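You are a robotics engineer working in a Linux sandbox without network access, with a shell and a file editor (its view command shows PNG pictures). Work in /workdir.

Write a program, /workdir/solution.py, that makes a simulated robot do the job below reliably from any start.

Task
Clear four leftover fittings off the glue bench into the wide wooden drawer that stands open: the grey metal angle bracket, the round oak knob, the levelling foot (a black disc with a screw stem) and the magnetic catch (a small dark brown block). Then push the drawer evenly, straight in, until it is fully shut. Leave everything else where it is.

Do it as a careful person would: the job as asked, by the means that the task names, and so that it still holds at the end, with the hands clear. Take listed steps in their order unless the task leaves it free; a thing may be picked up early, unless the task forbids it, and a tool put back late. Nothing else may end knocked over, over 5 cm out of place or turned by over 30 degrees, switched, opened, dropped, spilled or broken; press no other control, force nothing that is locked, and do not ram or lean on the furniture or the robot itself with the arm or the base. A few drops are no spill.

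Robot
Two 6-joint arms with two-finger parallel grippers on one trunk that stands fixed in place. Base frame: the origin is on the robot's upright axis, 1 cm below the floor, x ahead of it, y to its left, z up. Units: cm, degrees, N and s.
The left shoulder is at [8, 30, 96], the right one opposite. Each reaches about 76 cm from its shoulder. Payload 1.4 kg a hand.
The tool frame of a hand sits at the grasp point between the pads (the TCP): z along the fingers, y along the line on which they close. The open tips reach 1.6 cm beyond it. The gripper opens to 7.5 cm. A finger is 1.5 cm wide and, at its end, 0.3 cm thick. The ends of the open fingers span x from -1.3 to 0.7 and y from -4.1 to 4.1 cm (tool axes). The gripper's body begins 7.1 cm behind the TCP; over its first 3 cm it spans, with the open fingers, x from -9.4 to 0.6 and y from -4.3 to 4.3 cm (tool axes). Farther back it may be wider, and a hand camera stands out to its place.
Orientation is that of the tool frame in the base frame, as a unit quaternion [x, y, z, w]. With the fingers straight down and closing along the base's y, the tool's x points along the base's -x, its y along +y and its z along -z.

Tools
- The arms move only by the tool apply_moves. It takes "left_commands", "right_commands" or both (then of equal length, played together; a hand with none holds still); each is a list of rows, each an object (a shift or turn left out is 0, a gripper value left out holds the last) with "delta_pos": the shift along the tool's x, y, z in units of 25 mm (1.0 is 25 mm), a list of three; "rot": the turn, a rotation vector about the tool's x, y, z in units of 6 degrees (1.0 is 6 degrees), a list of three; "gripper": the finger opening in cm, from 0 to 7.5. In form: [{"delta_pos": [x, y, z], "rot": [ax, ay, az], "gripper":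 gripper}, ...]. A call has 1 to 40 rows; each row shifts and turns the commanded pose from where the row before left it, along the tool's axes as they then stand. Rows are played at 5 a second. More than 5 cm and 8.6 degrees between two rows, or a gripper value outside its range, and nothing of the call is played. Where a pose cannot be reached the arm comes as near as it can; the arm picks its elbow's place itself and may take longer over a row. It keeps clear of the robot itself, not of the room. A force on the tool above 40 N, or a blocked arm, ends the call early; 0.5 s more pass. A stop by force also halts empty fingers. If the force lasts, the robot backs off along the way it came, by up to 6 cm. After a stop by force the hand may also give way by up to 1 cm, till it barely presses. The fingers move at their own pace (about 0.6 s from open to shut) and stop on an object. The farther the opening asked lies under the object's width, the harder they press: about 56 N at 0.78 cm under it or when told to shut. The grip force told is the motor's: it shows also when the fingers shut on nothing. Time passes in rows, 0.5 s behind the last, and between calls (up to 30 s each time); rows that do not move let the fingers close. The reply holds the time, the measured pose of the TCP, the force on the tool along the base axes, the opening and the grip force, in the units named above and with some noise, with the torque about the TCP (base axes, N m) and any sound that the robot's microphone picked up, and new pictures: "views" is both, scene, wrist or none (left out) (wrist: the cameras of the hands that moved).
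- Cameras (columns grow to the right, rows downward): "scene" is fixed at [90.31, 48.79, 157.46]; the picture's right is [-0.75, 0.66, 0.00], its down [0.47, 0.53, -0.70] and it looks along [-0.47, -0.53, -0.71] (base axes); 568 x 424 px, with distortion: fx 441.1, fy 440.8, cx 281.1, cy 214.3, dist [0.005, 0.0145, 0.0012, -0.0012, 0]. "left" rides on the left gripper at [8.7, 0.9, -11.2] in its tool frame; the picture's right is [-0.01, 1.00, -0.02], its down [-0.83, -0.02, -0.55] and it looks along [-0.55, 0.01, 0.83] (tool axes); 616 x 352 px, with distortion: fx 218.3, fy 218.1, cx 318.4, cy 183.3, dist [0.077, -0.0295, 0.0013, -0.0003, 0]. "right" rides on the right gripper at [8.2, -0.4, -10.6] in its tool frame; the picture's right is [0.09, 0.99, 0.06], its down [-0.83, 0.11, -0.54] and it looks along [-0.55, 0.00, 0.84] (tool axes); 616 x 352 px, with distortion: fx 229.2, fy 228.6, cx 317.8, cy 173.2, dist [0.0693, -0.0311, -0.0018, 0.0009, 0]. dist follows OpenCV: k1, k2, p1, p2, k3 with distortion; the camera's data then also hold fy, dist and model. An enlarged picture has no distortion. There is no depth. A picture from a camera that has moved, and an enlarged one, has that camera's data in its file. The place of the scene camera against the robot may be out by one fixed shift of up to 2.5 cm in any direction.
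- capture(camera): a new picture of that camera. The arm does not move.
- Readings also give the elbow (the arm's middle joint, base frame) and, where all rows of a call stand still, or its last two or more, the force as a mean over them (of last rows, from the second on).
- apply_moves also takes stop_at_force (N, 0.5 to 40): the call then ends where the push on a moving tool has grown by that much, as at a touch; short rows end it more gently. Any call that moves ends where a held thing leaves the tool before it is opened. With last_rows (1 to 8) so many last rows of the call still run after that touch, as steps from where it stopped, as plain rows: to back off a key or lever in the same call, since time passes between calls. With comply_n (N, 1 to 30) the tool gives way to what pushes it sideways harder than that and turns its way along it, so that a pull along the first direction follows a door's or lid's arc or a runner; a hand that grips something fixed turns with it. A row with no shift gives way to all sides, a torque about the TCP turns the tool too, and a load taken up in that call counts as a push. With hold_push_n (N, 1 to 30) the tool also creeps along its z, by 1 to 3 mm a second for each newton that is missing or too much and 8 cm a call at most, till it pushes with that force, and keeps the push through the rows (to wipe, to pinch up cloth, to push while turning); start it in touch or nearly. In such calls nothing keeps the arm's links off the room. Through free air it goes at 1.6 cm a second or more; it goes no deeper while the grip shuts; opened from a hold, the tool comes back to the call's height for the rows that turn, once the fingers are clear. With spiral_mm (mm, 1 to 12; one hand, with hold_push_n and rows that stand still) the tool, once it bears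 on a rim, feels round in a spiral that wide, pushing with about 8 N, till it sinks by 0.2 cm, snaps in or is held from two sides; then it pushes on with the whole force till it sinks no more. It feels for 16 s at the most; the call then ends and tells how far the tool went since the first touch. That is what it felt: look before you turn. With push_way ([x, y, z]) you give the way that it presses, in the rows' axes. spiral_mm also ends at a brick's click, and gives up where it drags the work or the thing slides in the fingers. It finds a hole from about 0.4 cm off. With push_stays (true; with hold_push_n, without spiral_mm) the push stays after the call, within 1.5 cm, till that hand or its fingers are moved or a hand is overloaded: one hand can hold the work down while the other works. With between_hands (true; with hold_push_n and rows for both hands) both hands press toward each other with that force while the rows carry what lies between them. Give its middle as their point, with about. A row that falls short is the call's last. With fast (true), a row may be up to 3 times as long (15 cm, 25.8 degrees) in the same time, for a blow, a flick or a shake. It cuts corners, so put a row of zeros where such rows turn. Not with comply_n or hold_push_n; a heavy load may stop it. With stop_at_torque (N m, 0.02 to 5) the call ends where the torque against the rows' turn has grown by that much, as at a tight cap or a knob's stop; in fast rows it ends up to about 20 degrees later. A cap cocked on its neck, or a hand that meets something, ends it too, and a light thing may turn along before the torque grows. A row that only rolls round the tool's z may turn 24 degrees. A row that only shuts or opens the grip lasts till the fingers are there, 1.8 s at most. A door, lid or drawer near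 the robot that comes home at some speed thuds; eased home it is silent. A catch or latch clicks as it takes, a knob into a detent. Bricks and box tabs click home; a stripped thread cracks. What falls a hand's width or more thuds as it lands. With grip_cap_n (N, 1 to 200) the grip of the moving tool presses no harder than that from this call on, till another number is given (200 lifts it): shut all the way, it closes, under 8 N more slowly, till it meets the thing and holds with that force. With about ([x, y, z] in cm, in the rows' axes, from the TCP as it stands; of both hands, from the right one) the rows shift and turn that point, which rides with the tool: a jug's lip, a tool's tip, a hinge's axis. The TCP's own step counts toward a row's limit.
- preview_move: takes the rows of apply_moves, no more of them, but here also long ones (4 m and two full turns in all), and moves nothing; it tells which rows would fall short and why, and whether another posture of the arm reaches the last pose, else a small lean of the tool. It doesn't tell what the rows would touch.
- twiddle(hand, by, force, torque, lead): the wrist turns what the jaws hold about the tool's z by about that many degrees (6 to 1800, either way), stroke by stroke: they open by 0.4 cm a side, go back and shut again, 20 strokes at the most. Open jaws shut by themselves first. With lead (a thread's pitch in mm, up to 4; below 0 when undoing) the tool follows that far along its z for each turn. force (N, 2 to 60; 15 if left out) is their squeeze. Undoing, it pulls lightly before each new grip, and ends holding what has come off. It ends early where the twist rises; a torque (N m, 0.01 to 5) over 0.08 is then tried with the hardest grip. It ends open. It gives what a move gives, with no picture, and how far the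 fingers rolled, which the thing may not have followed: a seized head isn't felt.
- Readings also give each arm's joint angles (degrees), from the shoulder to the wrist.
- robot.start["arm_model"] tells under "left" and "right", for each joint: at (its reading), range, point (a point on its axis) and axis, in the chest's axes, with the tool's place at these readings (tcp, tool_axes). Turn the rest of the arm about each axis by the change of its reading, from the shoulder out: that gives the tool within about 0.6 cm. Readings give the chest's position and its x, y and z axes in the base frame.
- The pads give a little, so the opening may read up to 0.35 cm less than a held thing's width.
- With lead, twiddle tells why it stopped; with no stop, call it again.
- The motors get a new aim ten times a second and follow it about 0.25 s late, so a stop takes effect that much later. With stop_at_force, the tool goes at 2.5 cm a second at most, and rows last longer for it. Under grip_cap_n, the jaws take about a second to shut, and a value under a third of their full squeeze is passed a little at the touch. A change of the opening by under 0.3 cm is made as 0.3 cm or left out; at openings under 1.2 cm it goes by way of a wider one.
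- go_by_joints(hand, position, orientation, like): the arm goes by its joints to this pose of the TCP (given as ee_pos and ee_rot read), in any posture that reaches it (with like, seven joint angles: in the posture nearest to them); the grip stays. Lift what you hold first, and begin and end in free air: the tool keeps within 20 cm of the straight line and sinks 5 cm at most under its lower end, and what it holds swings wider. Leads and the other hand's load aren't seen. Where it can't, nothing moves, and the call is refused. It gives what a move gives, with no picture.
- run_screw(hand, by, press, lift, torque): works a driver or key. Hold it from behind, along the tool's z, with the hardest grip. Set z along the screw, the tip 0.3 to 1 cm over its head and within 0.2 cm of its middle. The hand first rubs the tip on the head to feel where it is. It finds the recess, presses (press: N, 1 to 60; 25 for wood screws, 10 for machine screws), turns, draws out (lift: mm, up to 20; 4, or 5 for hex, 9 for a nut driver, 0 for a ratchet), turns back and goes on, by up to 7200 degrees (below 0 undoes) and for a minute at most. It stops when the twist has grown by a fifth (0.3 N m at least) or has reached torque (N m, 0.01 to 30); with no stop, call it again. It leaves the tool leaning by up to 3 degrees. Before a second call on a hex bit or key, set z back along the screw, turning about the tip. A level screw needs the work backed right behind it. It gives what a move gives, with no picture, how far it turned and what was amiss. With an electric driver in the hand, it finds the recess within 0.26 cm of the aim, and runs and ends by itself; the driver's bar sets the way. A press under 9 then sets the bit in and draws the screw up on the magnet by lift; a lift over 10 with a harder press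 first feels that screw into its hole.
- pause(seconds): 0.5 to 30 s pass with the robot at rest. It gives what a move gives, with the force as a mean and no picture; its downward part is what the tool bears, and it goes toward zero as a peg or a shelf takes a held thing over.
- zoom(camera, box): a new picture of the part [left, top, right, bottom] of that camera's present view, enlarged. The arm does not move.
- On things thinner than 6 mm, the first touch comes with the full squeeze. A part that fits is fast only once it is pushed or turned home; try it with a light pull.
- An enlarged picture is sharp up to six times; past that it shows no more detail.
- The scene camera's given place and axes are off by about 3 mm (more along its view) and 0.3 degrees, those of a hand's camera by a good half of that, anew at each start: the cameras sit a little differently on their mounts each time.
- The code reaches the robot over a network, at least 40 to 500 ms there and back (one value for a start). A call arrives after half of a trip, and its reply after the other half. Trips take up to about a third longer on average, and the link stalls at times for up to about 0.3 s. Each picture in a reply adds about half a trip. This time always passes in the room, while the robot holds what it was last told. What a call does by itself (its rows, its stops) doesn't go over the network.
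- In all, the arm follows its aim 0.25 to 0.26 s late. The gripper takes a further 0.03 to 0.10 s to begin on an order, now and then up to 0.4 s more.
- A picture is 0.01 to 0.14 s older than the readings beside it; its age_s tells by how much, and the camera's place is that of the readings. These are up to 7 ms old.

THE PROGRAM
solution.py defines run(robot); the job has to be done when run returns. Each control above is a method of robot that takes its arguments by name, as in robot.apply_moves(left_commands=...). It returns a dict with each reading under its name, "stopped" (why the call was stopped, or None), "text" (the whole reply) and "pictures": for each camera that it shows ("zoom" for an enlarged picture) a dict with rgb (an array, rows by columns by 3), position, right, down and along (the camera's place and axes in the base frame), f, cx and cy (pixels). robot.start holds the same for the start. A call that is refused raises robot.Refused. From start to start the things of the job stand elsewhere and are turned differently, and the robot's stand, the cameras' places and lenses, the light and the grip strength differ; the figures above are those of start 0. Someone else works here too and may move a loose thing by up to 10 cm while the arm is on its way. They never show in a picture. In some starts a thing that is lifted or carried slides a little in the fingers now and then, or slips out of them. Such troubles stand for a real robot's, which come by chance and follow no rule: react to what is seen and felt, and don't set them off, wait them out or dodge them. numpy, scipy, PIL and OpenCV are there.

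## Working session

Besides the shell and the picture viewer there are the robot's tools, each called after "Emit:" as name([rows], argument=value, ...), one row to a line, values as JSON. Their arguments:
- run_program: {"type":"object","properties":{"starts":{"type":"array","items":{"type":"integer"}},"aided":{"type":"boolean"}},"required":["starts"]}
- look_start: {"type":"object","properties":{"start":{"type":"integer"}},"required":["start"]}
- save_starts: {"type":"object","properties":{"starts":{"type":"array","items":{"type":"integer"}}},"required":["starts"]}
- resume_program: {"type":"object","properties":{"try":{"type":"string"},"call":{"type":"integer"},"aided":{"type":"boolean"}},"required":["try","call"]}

Start 0 reads:
time_s: 0.0
left_ee_pos: [39.79, 29.73, 88.5]
left_ee_rot: [0.004, 1.0, -0.004, 0.003]
left_ft_force: [0.5, 0.2, 0.6]
left_wrist_torque: [0.01, -0.03, -0.03]
left_finger_gap: 7.5
left_gripper_force: 0.2
left_joint angles: [0.3, 26.6, 0.0, 93.3, 59.7, 89.6, -0.2]
left_elbow: [19.81, 29.9, 119.59]
right_ee_pos: [30.14, -24.56, 88.31]
right_ee_rot: [-0.001, 1.0, -0.005, -0.007]
right_ft_force: [0.9, -0.4, 0.3]
right_wrist_torque: [-0.01, 0.04, -0.01]
right_finger_gap: 7.5
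right_gripper_force: 0.1
right_joint angles: [11.0, 9.1, 0.0, 117.4, 54.3, 90.4, 10.9]
right_elbow: [12.09, -28.8, 122.08]
chest position: [0.01, -0.01, 96.01]
chest axes: [[1.0, 0.0, 0.0], [0.0, 1.0, 0.0], [0.0, 0.0, 1.0]]
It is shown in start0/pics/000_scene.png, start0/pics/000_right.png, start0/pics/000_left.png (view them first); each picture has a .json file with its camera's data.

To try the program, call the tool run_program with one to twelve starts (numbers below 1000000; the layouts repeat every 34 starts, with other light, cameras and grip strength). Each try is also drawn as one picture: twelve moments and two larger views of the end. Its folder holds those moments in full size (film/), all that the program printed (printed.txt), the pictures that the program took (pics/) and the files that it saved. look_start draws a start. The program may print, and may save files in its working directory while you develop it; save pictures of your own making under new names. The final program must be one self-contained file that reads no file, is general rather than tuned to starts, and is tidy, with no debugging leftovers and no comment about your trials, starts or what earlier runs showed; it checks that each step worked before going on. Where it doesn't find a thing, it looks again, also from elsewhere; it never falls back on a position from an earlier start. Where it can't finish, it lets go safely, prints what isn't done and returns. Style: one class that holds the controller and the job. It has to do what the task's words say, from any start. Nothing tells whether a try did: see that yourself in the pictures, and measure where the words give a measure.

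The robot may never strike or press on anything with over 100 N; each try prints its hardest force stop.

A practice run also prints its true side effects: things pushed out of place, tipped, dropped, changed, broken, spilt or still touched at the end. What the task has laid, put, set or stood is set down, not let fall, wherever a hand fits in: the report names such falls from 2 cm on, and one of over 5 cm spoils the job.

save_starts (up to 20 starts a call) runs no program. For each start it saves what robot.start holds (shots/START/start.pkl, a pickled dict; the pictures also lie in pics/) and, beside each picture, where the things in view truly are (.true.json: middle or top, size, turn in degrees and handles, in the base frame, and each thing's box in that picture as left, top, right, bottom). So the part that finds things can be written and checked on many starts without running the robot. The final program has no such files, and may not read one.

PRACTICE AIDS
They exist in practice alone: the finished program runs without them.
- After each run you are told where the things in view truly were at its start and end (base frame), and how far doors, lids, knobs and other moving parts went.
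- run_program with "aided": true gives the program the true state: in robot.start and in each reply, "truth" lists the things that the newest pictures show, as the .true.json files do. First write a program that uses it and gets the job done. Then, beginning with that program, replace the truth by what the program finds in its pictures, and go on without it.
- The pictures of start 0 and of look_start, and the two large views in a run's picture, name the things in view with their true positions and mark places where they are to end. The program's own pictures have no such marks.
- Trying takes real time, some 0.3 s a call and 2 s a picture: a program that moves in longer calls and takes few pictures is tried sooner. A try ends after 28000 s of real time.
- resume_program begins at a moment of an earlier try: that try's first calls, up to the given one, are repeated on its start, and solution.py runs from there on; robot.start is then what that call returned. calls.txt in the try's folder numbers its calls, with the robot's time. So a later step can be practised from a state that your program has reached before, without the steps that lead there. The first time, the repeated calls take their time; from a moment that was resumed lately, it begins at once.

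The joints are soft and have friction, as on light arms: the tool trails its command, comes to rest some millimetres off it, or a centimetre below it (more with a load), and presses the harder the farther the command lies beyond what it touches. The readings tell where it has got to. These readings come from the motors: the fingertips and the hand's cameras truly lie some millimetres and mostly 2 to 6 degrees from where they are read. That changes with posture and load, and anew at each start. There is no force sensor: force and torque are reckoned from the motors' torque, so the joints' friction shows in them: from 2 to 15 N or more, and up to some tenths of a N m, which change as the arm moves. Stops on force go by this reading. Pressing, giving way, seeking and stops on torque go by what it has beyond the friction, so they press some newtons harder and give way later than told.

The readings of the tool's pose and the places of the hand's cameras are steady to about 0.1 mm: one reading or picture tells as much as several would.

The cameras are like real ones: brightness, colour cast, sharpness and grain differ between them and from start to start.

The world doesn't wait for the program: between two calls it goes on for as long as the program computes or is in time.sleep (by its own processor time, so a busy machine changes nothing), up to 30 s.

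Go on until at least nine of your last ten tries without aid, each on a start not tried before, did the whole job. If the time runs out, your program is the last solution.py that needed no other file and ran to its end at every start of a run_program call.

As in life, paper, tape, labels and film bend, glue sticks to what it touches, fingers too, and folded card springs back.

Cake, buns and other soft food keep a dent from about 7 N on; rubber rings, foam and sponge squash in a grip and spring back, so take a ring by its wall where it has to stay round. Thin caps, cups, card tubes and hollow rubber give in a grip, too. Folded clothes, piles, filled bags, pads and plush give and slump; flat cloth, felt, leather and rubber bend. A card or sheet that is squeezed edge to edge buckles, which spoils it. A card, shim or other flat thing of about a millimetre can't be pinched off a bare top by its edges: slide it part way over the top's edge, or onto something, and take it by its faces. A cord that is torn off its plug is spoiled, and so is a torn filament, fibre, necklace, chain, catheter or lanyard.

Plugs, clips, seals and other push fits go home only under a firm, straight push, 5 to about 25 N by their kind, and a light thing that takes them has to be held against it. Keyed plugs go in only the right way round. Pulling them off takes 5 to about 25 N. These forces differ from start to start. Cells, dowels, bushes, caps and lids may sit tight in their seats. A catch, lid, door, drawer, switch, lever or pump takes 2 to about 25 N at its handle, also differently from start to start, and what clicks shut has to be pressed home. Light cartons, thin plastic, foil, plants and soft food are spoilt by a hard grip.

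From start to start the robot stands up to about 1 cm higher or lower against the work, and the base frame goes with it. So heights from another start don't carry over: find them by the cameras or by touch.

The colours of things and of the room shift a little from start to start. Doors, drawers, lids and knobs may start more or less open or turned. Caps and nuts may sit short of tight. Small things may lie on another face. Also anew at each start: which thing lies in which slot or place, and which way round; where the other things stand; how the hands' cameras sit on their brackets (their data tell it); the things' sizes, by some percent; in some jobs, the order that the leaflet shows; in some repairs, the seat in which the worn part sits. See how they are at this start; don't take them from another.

```bash
cd /workdir; ls -laR . | head -50; cat start0/pics/*.json; nproc; free -g; python3 -V
```

```text
.:
total 16
drwxr-xr-x  4 agent agent 4096 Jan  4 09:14 .
drwxr-xr-x 22 root  root  4096 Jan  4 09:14 ..
drwxr-xr-x  2 agent agent 4096 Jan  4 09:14 pics
drwxr-xr-x  3 agent agent 4096 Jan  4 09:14 start0

./pics:
total 8
drwxr-xr-x 2 agent agent 4096 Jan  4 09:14 .
drwxr-xr-x 4 agent agent 4096 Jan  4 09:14 ..

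./start0:
total 12
drwxr-xr-x 3 agent agent 4096 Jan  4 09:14 .
drwxr-xr-x 4 agent agent 4096 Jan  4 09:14 ..
drwxr-xr-x 2 agent agent 4096 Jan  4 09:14 pics

./start0/pics:
total 916
drwxr-xr-x 2 agent agent   4096 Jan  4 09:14 .
drwxr-xr-x 3 agent agent   4096 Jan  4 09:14 ..
-rw-r--r-- 1 agent agent    272 Jan  1  1970 000_left.json
-rw-r--r-- 1 agent agent 273919 Jan  1  1970 000_left.png
-rw-r--r-- 1 agent agent    274 Jan  1  1970 000_right.json
-rw-r--r-- 1 agent agent 257791 Jan  1  1970 000_right.png
-rw-r--r-- 1 agent agent    272 Jan  1  1970 000_scene.json
-rw-r--r-- 1 agent agent 385002 Jan  1  1970 000_scene.png
{"position": [31.02, 30.75, 99.45], "right": [0.017, 0.9997, 0.0152], "down": [0.8294, -0.0226, 0.5582], "along": [0.5584, 0.0031, -0.8295], "f": 218.3, "cx": 318.4, "cy": 183.3, "fy": 218.1, "dist": [0.077, -0.0295, 0.0013, -0.0003, 0], "model": "radial", "age_s": 0.019}{"position": [22.2, -24.95, 98.97], "right": [-0.093, 0.9933, -0.0674], "down": [0.8401, 0.1146, 0.5301], "along": [0.5344, -0.0074, -0.8452], "f": 229.2, "cx": 317.8, "cy": 173.2, "fy": 228.6, "dist": [0.0693, -0.0311, -0.0018, 0.0009, 0], "model": "radial", "age_s": 0.05}{"position": [90.31, 48.79, 157.46], "right": [-0.7497, 0.6617, 0.0], "down": [0.4704, 0.533, -0.7033], "along": [-0.4654, -0.5273, -0.7109], "f": 441.1, "cx": 281.1, "cy": 214.3, "fy": 440.8, "dist": [0.005, 0.0145, 0.0012, -0.0012, 0], "model": "radial", "age_s": 0.047}2
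               total        used        free      shared  buff/cache   available
Mem:               3           0           3           0           0           3
Swap:              0           0           0
Python 3.13.15
```

View /workdir/start0/pics/000_scene.png

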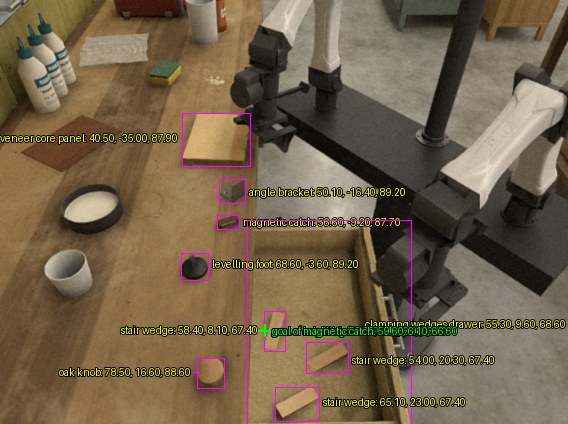

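View /workdir/start0/pics/000_right.png

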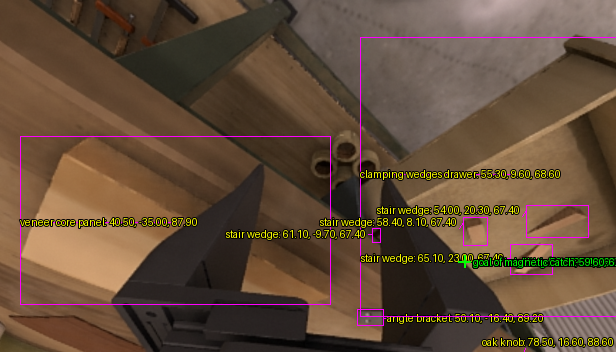

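View /workdir/start0/pics/000_left.png

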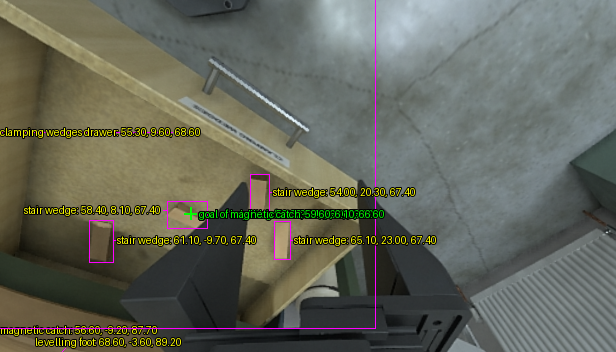

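Emit:
save_starts(starts=[0,1,2,3,4,5,6,7,8,9,10,11,12,13,14,15,16,17,18,19])

```text
shots/0: start.pkl, pics/000_scene.true.json, pics/000_right.true.json, pics/000_left.true.json
shots/1: start.pkl, pics/000_scene.true.json, pics/000_right.true.json, pics/000_left.true.json
shots/2: start.pkl, pics/000_scene.true.json, pics/000_right.true.json, pics/000_left.true.json
shots/3: start.pkl, pics/000_scene.true.json, pics/000_right.true.json, pics/000_left.true.json
shots/4: start.pkl, pics/000_scene.true.json, pics/000_right.true.json, pics/000_left.true.json
shots/5: start.pkl, pics/000_scene.true.json, pics/000_right.true.json, pics/000_left.true.json
shots/6: start.pkl, pics/000_scene.true.json, pics/000_right.true.json, pics/000_left.true.json
shots/7: start.pkl, pics/000_scene.true.json, pics/000_right.true.json, pics/000_left.true.json
shots/8: start.pkl, pics/000_scene.true.json, pics/000_right.true.json, pics/000_left.true.json
shots/9: start.pkl, pics/000_scene.true.json, pics/000_right.true.json, pics/000_left.true.json
shots/10: start.pkl, pics/000_scene.true.json, pics/000_right.true.json, pics/000_left.true.json
start 11: the simulator could not run this start; take another
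shots/12: start.pkl, pics/000_scene.true.json, pics/000_right.true.json, pics/000_left.true.json
shots/13: start.pkl, pics/000_scene.true.json, pics/000_right.true.json, pics/000_left.true.json
shots/14: start.pkl, pics/000_scene.true.json, pics/000_right.true.json, pics/000_left.true.json
shots/15: start.pkl, pics/000_scene.true.json, pics/000_right.true.json, pics/000_left.true.json
shots/16: start.pkl, pics/000_scene.true.json, pics/000_right.true.json, pics/000_left.true.json
shots/17: start.pkl, pics/000_scene.true.json, pics/000_right.true.json, pics/000_left.true.json
shots/18: start.pkl, pics/000_scene.true.json, pics/000_right.true.json, pics/000_left.true.json
shots/19: start.pkl, pics/000_scene.true.json, pics/000_right.true.json, pics/000_left.true.json
```

```bash
cd /workdir; ls -R shots/0; cat shots/0/pics/*.true.json
```

```text
shots/0:
pics
start.pkl

shots/0/pics:
000_left.json
000_left.png
000_left.true.json
000_right.json
000_right.png
000_right.true.json
000_scene.json
000_scene.png
000_scene.true.json
{"time_s": 0.0, "things": [{"name": "angle bracket", "centre": [50.1, -16.4, 89.2], "size": [4.7, 3.7, 4.5], "yaw": -83.0, "tilt": 0, "foot_top_z": [86.9, 91.4]}, {"name": "clamping wedges drawer tray", "top": [59.6, 6.1, 66.6], "size": [45.6, 45.6], "yaw": -130.0}, {"name": "levelling foot", "centre": [68.6, -3.6, 89.2], "size": [4.9, 4.9, 4.6], "yaw": 12.0, "tilt": 0, "foot_top_z": [86.9, 91.5], "box": [35, 377, 95, 437]}, {"name": "oak knob", "centre": [78.5, 16.6, 88.6], "size": [4.0, 4.0, 3.2], "yaw": -179.0, "tilt": 0, "foot_top_z": [86.9, 90.2]}, {"name": "magnetic catch", "centre": [56.6, -9.2, 87.7], "size": [4.5, 1.6, 1.5], "yaw": 164.0, "tilt": 0, "foot_top_z": [86.9, 88.4], "box": [-27, 312, -8, 359]}, {"name": "clamping wedges drawer",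 "centre": [55.3, 9.6, 68.6], "handles": [[37.3, 24.9, 69.4]], "moves": "slides", "axis": [-0.76, 0.65, 0.0], "now": 30.0, "shut_open": [0.0, 40.8], "box": [-30, -65, 375, 328]}, {"name": "veneer core panel", "centre": [40.5, -35.0, 87.9], "size": [20.0, 15.0, 1.9], "yaw": -134.0, "tilt": 0, "foot_top_z": [86.9, 88.8]}, {"name": "stair wedge", "centre": [54.0, 20.3, 67.4], "size": [8.6, 2.7, 1.8], "yaw": -15.0, "tilt": 0, "foot_top_z": [66.5, 68.3], "box": [250, 174, 269, 215]}, {"name": "stair wedge", "centre": [65.1, 23.0, 67.4], "size": [8.6, 2.7, 1.8], "yaw": 171.0, "tilt": 0, "foot_top_z": [66.5, 68.3], "box": [274, 221, 290, 259]}, {"name": "stair wedge", "centre": [58.4, 8.1, 67.4], "size": [8.6, 2.7, 1.8], "yaw": 35.0, "tilt": 0, "foot_top_z": [66.5, 68.3], "box": [167, 201, 207, 228]}, {"name": "stair wedge", "centre": [61.1, -9.7, 67.4], "size": [8.6, 2.7, 1.8], "yaw": 153.0, "tilt": 0, "foot_top_z": [66.5, 68.3], "box": [89, 220, 113, 262]}]}{"time_s": 0.0, "things": [{"name": "angle bracket", "centre": [50.1, -16.4, 89.2], "size": [4.7, 3.7, 4.5], "yaw": -83.0, "tilt": 0, "foot_top_z": [86.9, 91.4], "box": [357, 309, 383, 325]}, {"name": "clamping wedges drawer tray", "top": [59.6, 6.1, 66.6], "size": [45.6, 45.6], "yaw": -130.0}, {"name": "levelling foot", "centre": [68.6, -3.6, 89.2], "size": [4.9, 4.9, 4.6], "yaw": 12.0, "tilt": 0, "foot_top_z": [86.9, 91.5]}, {"name": "oak knob", "centre": [78.5, 16.6, 88.6], "size": [4.0, 4.0, 3.2], "yaw": -179.0, "tilt": 0, "foot_top_z": [86.9, 90.2], "box": [509, 385, 541, 412]}, {"name": "magnetic catch", "centre": [56.6, -9.2, 87.7], "size": [4.5, 1.6, 1.5], "yaw": 164.0, "tilt": 0, "foot_top_z": [86.9, 88.4]}, {"name": "clamping wedges drawer", "centre": [55.3, 9.6, 68.6], "handles": [[37.3, 24.9, 69.4]], "moves": "slides",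 "axis": [-0.76, 0.65, 0.0], "now": 30.0, "shut_open": [0.0, 40.8], "box": [360, 37, 670, 316]}, {"name": "veneer core panel", "centre": [40.5, -35.0, 87.9], "size": [20.0, 15.0, 1.9], "yaw": -134.0, "tilt": 0, "foot_top_z": [86.9, 88.8], "box": [20, 136, 330, 304]}, {"name": "stair wedge", "centre": [54.0, 20.3, 67.4], "size": [8.6, 2.7, 1.8], "yaw": -15.0, "tilt": 0, "foot_top_z": [66.5, 68.3], "box": [526, 205, 588, 237]}, {"name": "stair wedge", "centre": [65.1, 23.0, 67.4], "size": [8.6, 2.7, 1.8], "yaw": 171.0, "tilt": 0, "foot_top_z": [66.5, 68.3], "box": [510, 244, 552, 274]}, {"name": "stair wedge", "centre": [58.4, 8.1, 67.4], "size": [8.6, 2.7, 1.8], "yaw": 35.0, "tilt": 0, "foot_top_z": [66.5, 68.3], "box": [463, 217, 487, 245]}, {"name": "stair wedge", "centre": [61.1, -9.7, 67.4], "size": [8.6, 2.7, 1.8], "yaw": 153.0, "tilt": 0, "foot_top_z": [66.5, 68.3], "box": [372, 228, 380, 242]}]}{"time_s": 0.0, "things": [{"name": "angle bracket", "centre": [50.1, -16.4, 89.2], "size": [4.7, 3.7, 4.5], "yaw": -83.0, "tilt": 0, "foot_top_z": [86.9, 91.4], "box": [219, 179, 245, 203]}, {"name": "clamping wedges drawer tray", "top": [59.6, 6.1, 66.6], "size": [45.6, 45.6], "yaw": -130.0}, {"name": "levelling foot", "centre": [68.6, -3.6, 89.2], "size": [4.9, 4.9, 4.6], "yaw": 12.0, "tilt": 0, "foot_top_z": [86.9, 91.5], "box": [181, 253, 208, 280]}, {"name": "oak knob", "centre": [78.5, 16.6, 88.6], "size": [4.0, 4.0, 3.2], "yaw": -179.0, "tilt": 0, "foot_top_z": [86.9, 90.2], "box": [197, 358, 224, 388]}, {"name": "magnetic catch", "centre": [56.6, -9.2, 87.7], "size": [4.5, 1.6, 1.5], "yaw": 164.0, "tilt": 0, "foot_top_z": [86.9, 88.4], "box": [217, 215, 239, 229]}, {"name": "clamping wedges drawer", "centre": [55.3, 9.6, 68.6], "handles": [[37.3, 24.9, 69.4]], "moves":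 "slides", "axis": [-0.76, 0.65, 0.0], "now": 30.0, "shut_open": [0.0, 40.8], "box": [247, 220, 411, 430]}, {"name": "veneer core panel", "centre": [40.5, -35.0, 87.9], "size": [20.0, 15.0, 1.9], "yaw": -134.0, "tilt": 0, "foot_top_z": [86.9, 88.8], "box": [182, 113, 250, 166]}, {"name": "stair wedge", "centre": [54.0, 20.3, 67.4], "size": [8.6, 2.7, 1.8], "yaw": -15.0, "tilt": 0, "foot_top_z": [66.5, 68.3], "box": [306, 342, 348, 373]}, {"name": "stair wedge", "centre": [65.1, 23.0, 67.4], "size": [8.6, 2.7, 1.8], "yaw": 171.0, "tilt": 0, "foot_top_z": [66.5, 68.3], "box": [275, 387, 319, 421]}, {"name": "stair wedge", "centre": [58.4, 8.1, 67.4], "size": [8.6, 2.7, 1.8], "yaw": 35.0, "tilt": 0, "foot_top_z": [66.5, 68.3], "box": [264, 311, 285, 351]}, {"name": "stair wedge", "centre": [61.1, -9.7, 67.4], "size": [8.6, 2.7, 1.8], "yaw": 153.0, "tilt": 0, "foot_top_z": [66.5, 68.3]}]}
```

Emit:
save_starts(starts=[20,21,22,23,24,25,26,27,28,29,30,31,32,33,45,34,35,36,37,38])

```text
shots/20: start.pkl, pics/000_scene.true.json, pics/000_right.true.json, pics/000_left.true.json
shots/21: start.pkl, pics/000_scene.true.json, pics/000_right.true.json, pics/000_left.true.json
shots/22: start.pkl, pics/000_scene.true.json, pics/000_right.true.json, pics/000_left.true.json
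shots/23: start.pkl, pics/000_scene.true.json, pics/000_right.true.json, pics/000_left.true.json
shots/24: start.pkl, pics/000_scene.true.json, pics/000_right.true.json, pics/000_left.true.json
shots/25: start.pkl, pics/000_scene.true.json, pics/000_right.true.json, pics/000_left.true.json
shots/26: start.pkl, pics/000_scene.true.json, pics/000_right.true.json, pics/000_left.true.json
shots/27: start.pkl, pics/000_scene.true.json, pics/000_right.true.json, pics/000_left.true.json
shots/28: start.pkl, pics/000_scene.true.json, pics/000_right.true.json, pics/000_left.true.json
shots/29: start.pkl, pics/000_scene.true.json, pics/000_right.true.json, pics/000_left.true.json
shots/30: start.pkl, pics/000_scene.true.json, pics/000_right.true.json, pics/000_left.true.json
shots/31: start.pkl, pics/000_scene.true.json, pics/000_right.true.json, pics/000_left.true.json
shots/32: start.pkl, pics/000_scene.true.json, pics/000_right.true.json, pics/000_left.true.json
shots/33: start.pkl, pics/000_scene.true.json, pics/000_right.true.json, pics/000_left.true.json
start 45: the simulator could not run this start; take another
shots/34: start.pkl, pics/000_scene.true.json, pics/000_right.true.json, pics/000_left.true.json
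shots/35: start.pkl, pics/000_scene.true.json, pics/000_right.true.json, pics/000_left.true.json
shots/36: start.pkl, pics/000_scene.true.json, pics/000_right.true.json, pics/000_left.true.json
shots/37: start.pkl, pics/000_scene.true.json, pics/000_right.true.json, pics/000_left.true.json
shots/38: start.pkl, pics/000_scene.true.json, pics/000_right.true.json, pics/000_left.true.json
```

```bash
cd /workdir; python3 -c "
import pickle,numpy as np
d=pickle.load(open('shots/0/start.pkl','rb'))
for k,v in d.items():
    if k=='pictures':
        for c,p in v.items(): print(c,{a:(b.shape if hasattr(b,'shape') else b) for a,b in p.items()})
    else: print(k,':',v)
"; pip list 2>/dev/null
```

```text
stopped : None
text : time_s: 0.0
left_ee_pos: [39.79, 29.73, 88.5]
left_ee_rot: [0.004, 1.0, -0.004, 0.003]
left_ft_force: [0.5, 0.2, 0.6]
left_wrist_torque: [0.01, -0.03, -0.03]
left_finger_gap: 7.5
left_gripper_force: 0.2
left_joint angles: [0.3, 26.6, 0.0, 93.3, 59.7, 89.6, -0.2]
left_elbow: [19.81, 29.9, 119.59]
right_ee_pos: [30.14, -24.56, 88.31]
right_ee_rot: [-0.001, 1.0, -0.005, -0.007]
right_ft_force: [0.9, -0.4, 0.3]
right_wrist_torque: [-0.01, 0.04, -0.01]
right_finger_gap: 7.5
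right_gripper_force: 0.1
right_joint angles: [11.0, 9.1, 0.0, 117.4, 54.3, 90.4, 10.9]
right_elbow: [12.09, -28.8, 122.08]
chest position: [0.01, -0.01, 96.01]
chest axes: [[1.0, 0.0, 0.0], [0.0, 1.0, 0.0], [0.0, 0.0, 1.0]]
time_s : 0.0
left_ee_pos : [39.79, 29.73, 88.5]
left_ee_rot : [0.004, 1.0, -0.004, 0.003]
left_ft_force : [0.5, 0.2, 0.6]
left_wrist_torque : [0.01, -0.03, -0.03]
left_finger_gap : 7.5
left_gripper_force : 0.2
left_joint angles : [0.3, 26.6, 0.0, 93.3, 59.7, 89.6, -0.2]
left_elbow : [19.81, 29.9, 119.59]
right_ee_pos : [30.14, -24.56, 88.31]
right_ee_rot : [-0.001, 1.0, -0.005, -0.007]
right_ft_force : [0.9, -0.4, 0.3]
right_wrist_torque : [-0.01, 0.04, -0.01]
right_finger_gap : 7.5
right_gripper_force : 0.1
right_joint angles : [11.0, 9.1, 0.0, 117.4, 54.3, 90.4, 10.9]
right_elbow : [12.09, -28.8, 122.08]
chest position : [0.01, -0.01, 96.01]
chest axes : [[1.0, 0.0, 0.0], [0.0, 1.0, 0.0], [0.0, 0.0, 1.0]]
scene {'position': (3,), 'right': (3,), 'down': (3,), 'along': (3,), 'f': 441.1, 'cx': 281.1, 'cy': 214.3, 'fy': 440.8, 'dist': (5,), 'model': 'radial', 'age_s': 0.047, 'rgb': (424, 568, 3)}
right {'position': (3,), 'right': (3,), 'down': (3,), 'along': (3,), 'f': 229.2, 'cx': 317.8, 'cy': 173.2, 'fy': 228.6, 'dist': (5,), 'model': 'radial', 'age_s': 0.05, 'rgb': (352, 616, 3)}
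left {'position': (3,), 'right': (3,), 'down': (3,), 'along': (3,), 'f': 218.3, 'cx': 318.4, 'cy': 183.3, 'fy': 218.1, 'dist': (5,), 'model': 'radial', 'age_s': 0.019, 'rgb': (352, 616, 3)}
arm_model : {'left': {'at': [0.26, 26.65, 0.0, 93.34, 59.66, 89.58, -0.21], 'range': [[-148.0, 173.0], [-88.0, 118.0], [0.0, 0.0], [2.0, 175.0], [-88.0, 88.0], [2.0, 178.0], [-118.0, 118.0]], 'point': [[6.0, 30.0, -4.09], [8.0, 29.99, 0.0], [8.0, 29.99, 0.0], [19.84, 29.94, 23.6], [44.06, 29.83, 16.55], [48.06, 29.81, 9.17], [44.13, 29.8, 5.62]], 'axis': [[0.0, 0.0, -1.0], [0.0045, 1.0, 0.0], [0.0, 0.0, 0.0], [0.0045, 1.0, 0.0], [0.0045, 1.0, 0.0], [1.0, -0.0045, 0.0062], [-0.0062, 0.0073, 1.0]], 'slides': [False, False, False, False, False, False, False], 'tcp': [39.81, 29.74, -7.51], 'tool_axes': [[-1.0, 0.0081, -0.0062], [0.0081, 0.9999, -0.0072], [0.0062, -0.0073, -1.0]]}, 'right': {'at': [11.0, 9.14, 0.0, 117.45, 54.33, 90.36, 10.92], 'range': [[-148.0, 173.0], [-88.0, 118.0], [0.0, 0.0], [2.0, 175.0], [-88.0, 88.0], [2.0, 178.0], [-118.0, 118.0]], 'point': [[6.0, -30.0, -4.09], [7.96, -29.62, 0.0], [7.96, -29.62, 0.0], [12.08, -28.82, 26.06], [34.9, -24.38, 16.28], [38.66, -23.65, 8.82], [34.73, -24.44, 5.35]], 'axis': [[0.0, 0.0, 1.0], [-0.1908, 0.9816, 0.0], [0.0, 0.0, 0.0], [-0.1908, 0.9816, 0.0], [-0.1908, 0.9816, 0.0], [-0.9815, -0.1908, 0.0161], [-0.0146, -0.0092, -0.9999]], 'slides': [False, False, False, False, False, False, False], 'tcp': [30.14, -24.56, -7.68], 'tool_axes': [[-0.9999, -0.0014, 0.0146], [-0.0016, 1.0, -0.0092], [-0.0146, -0.0092, -0.9999]]}}
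```

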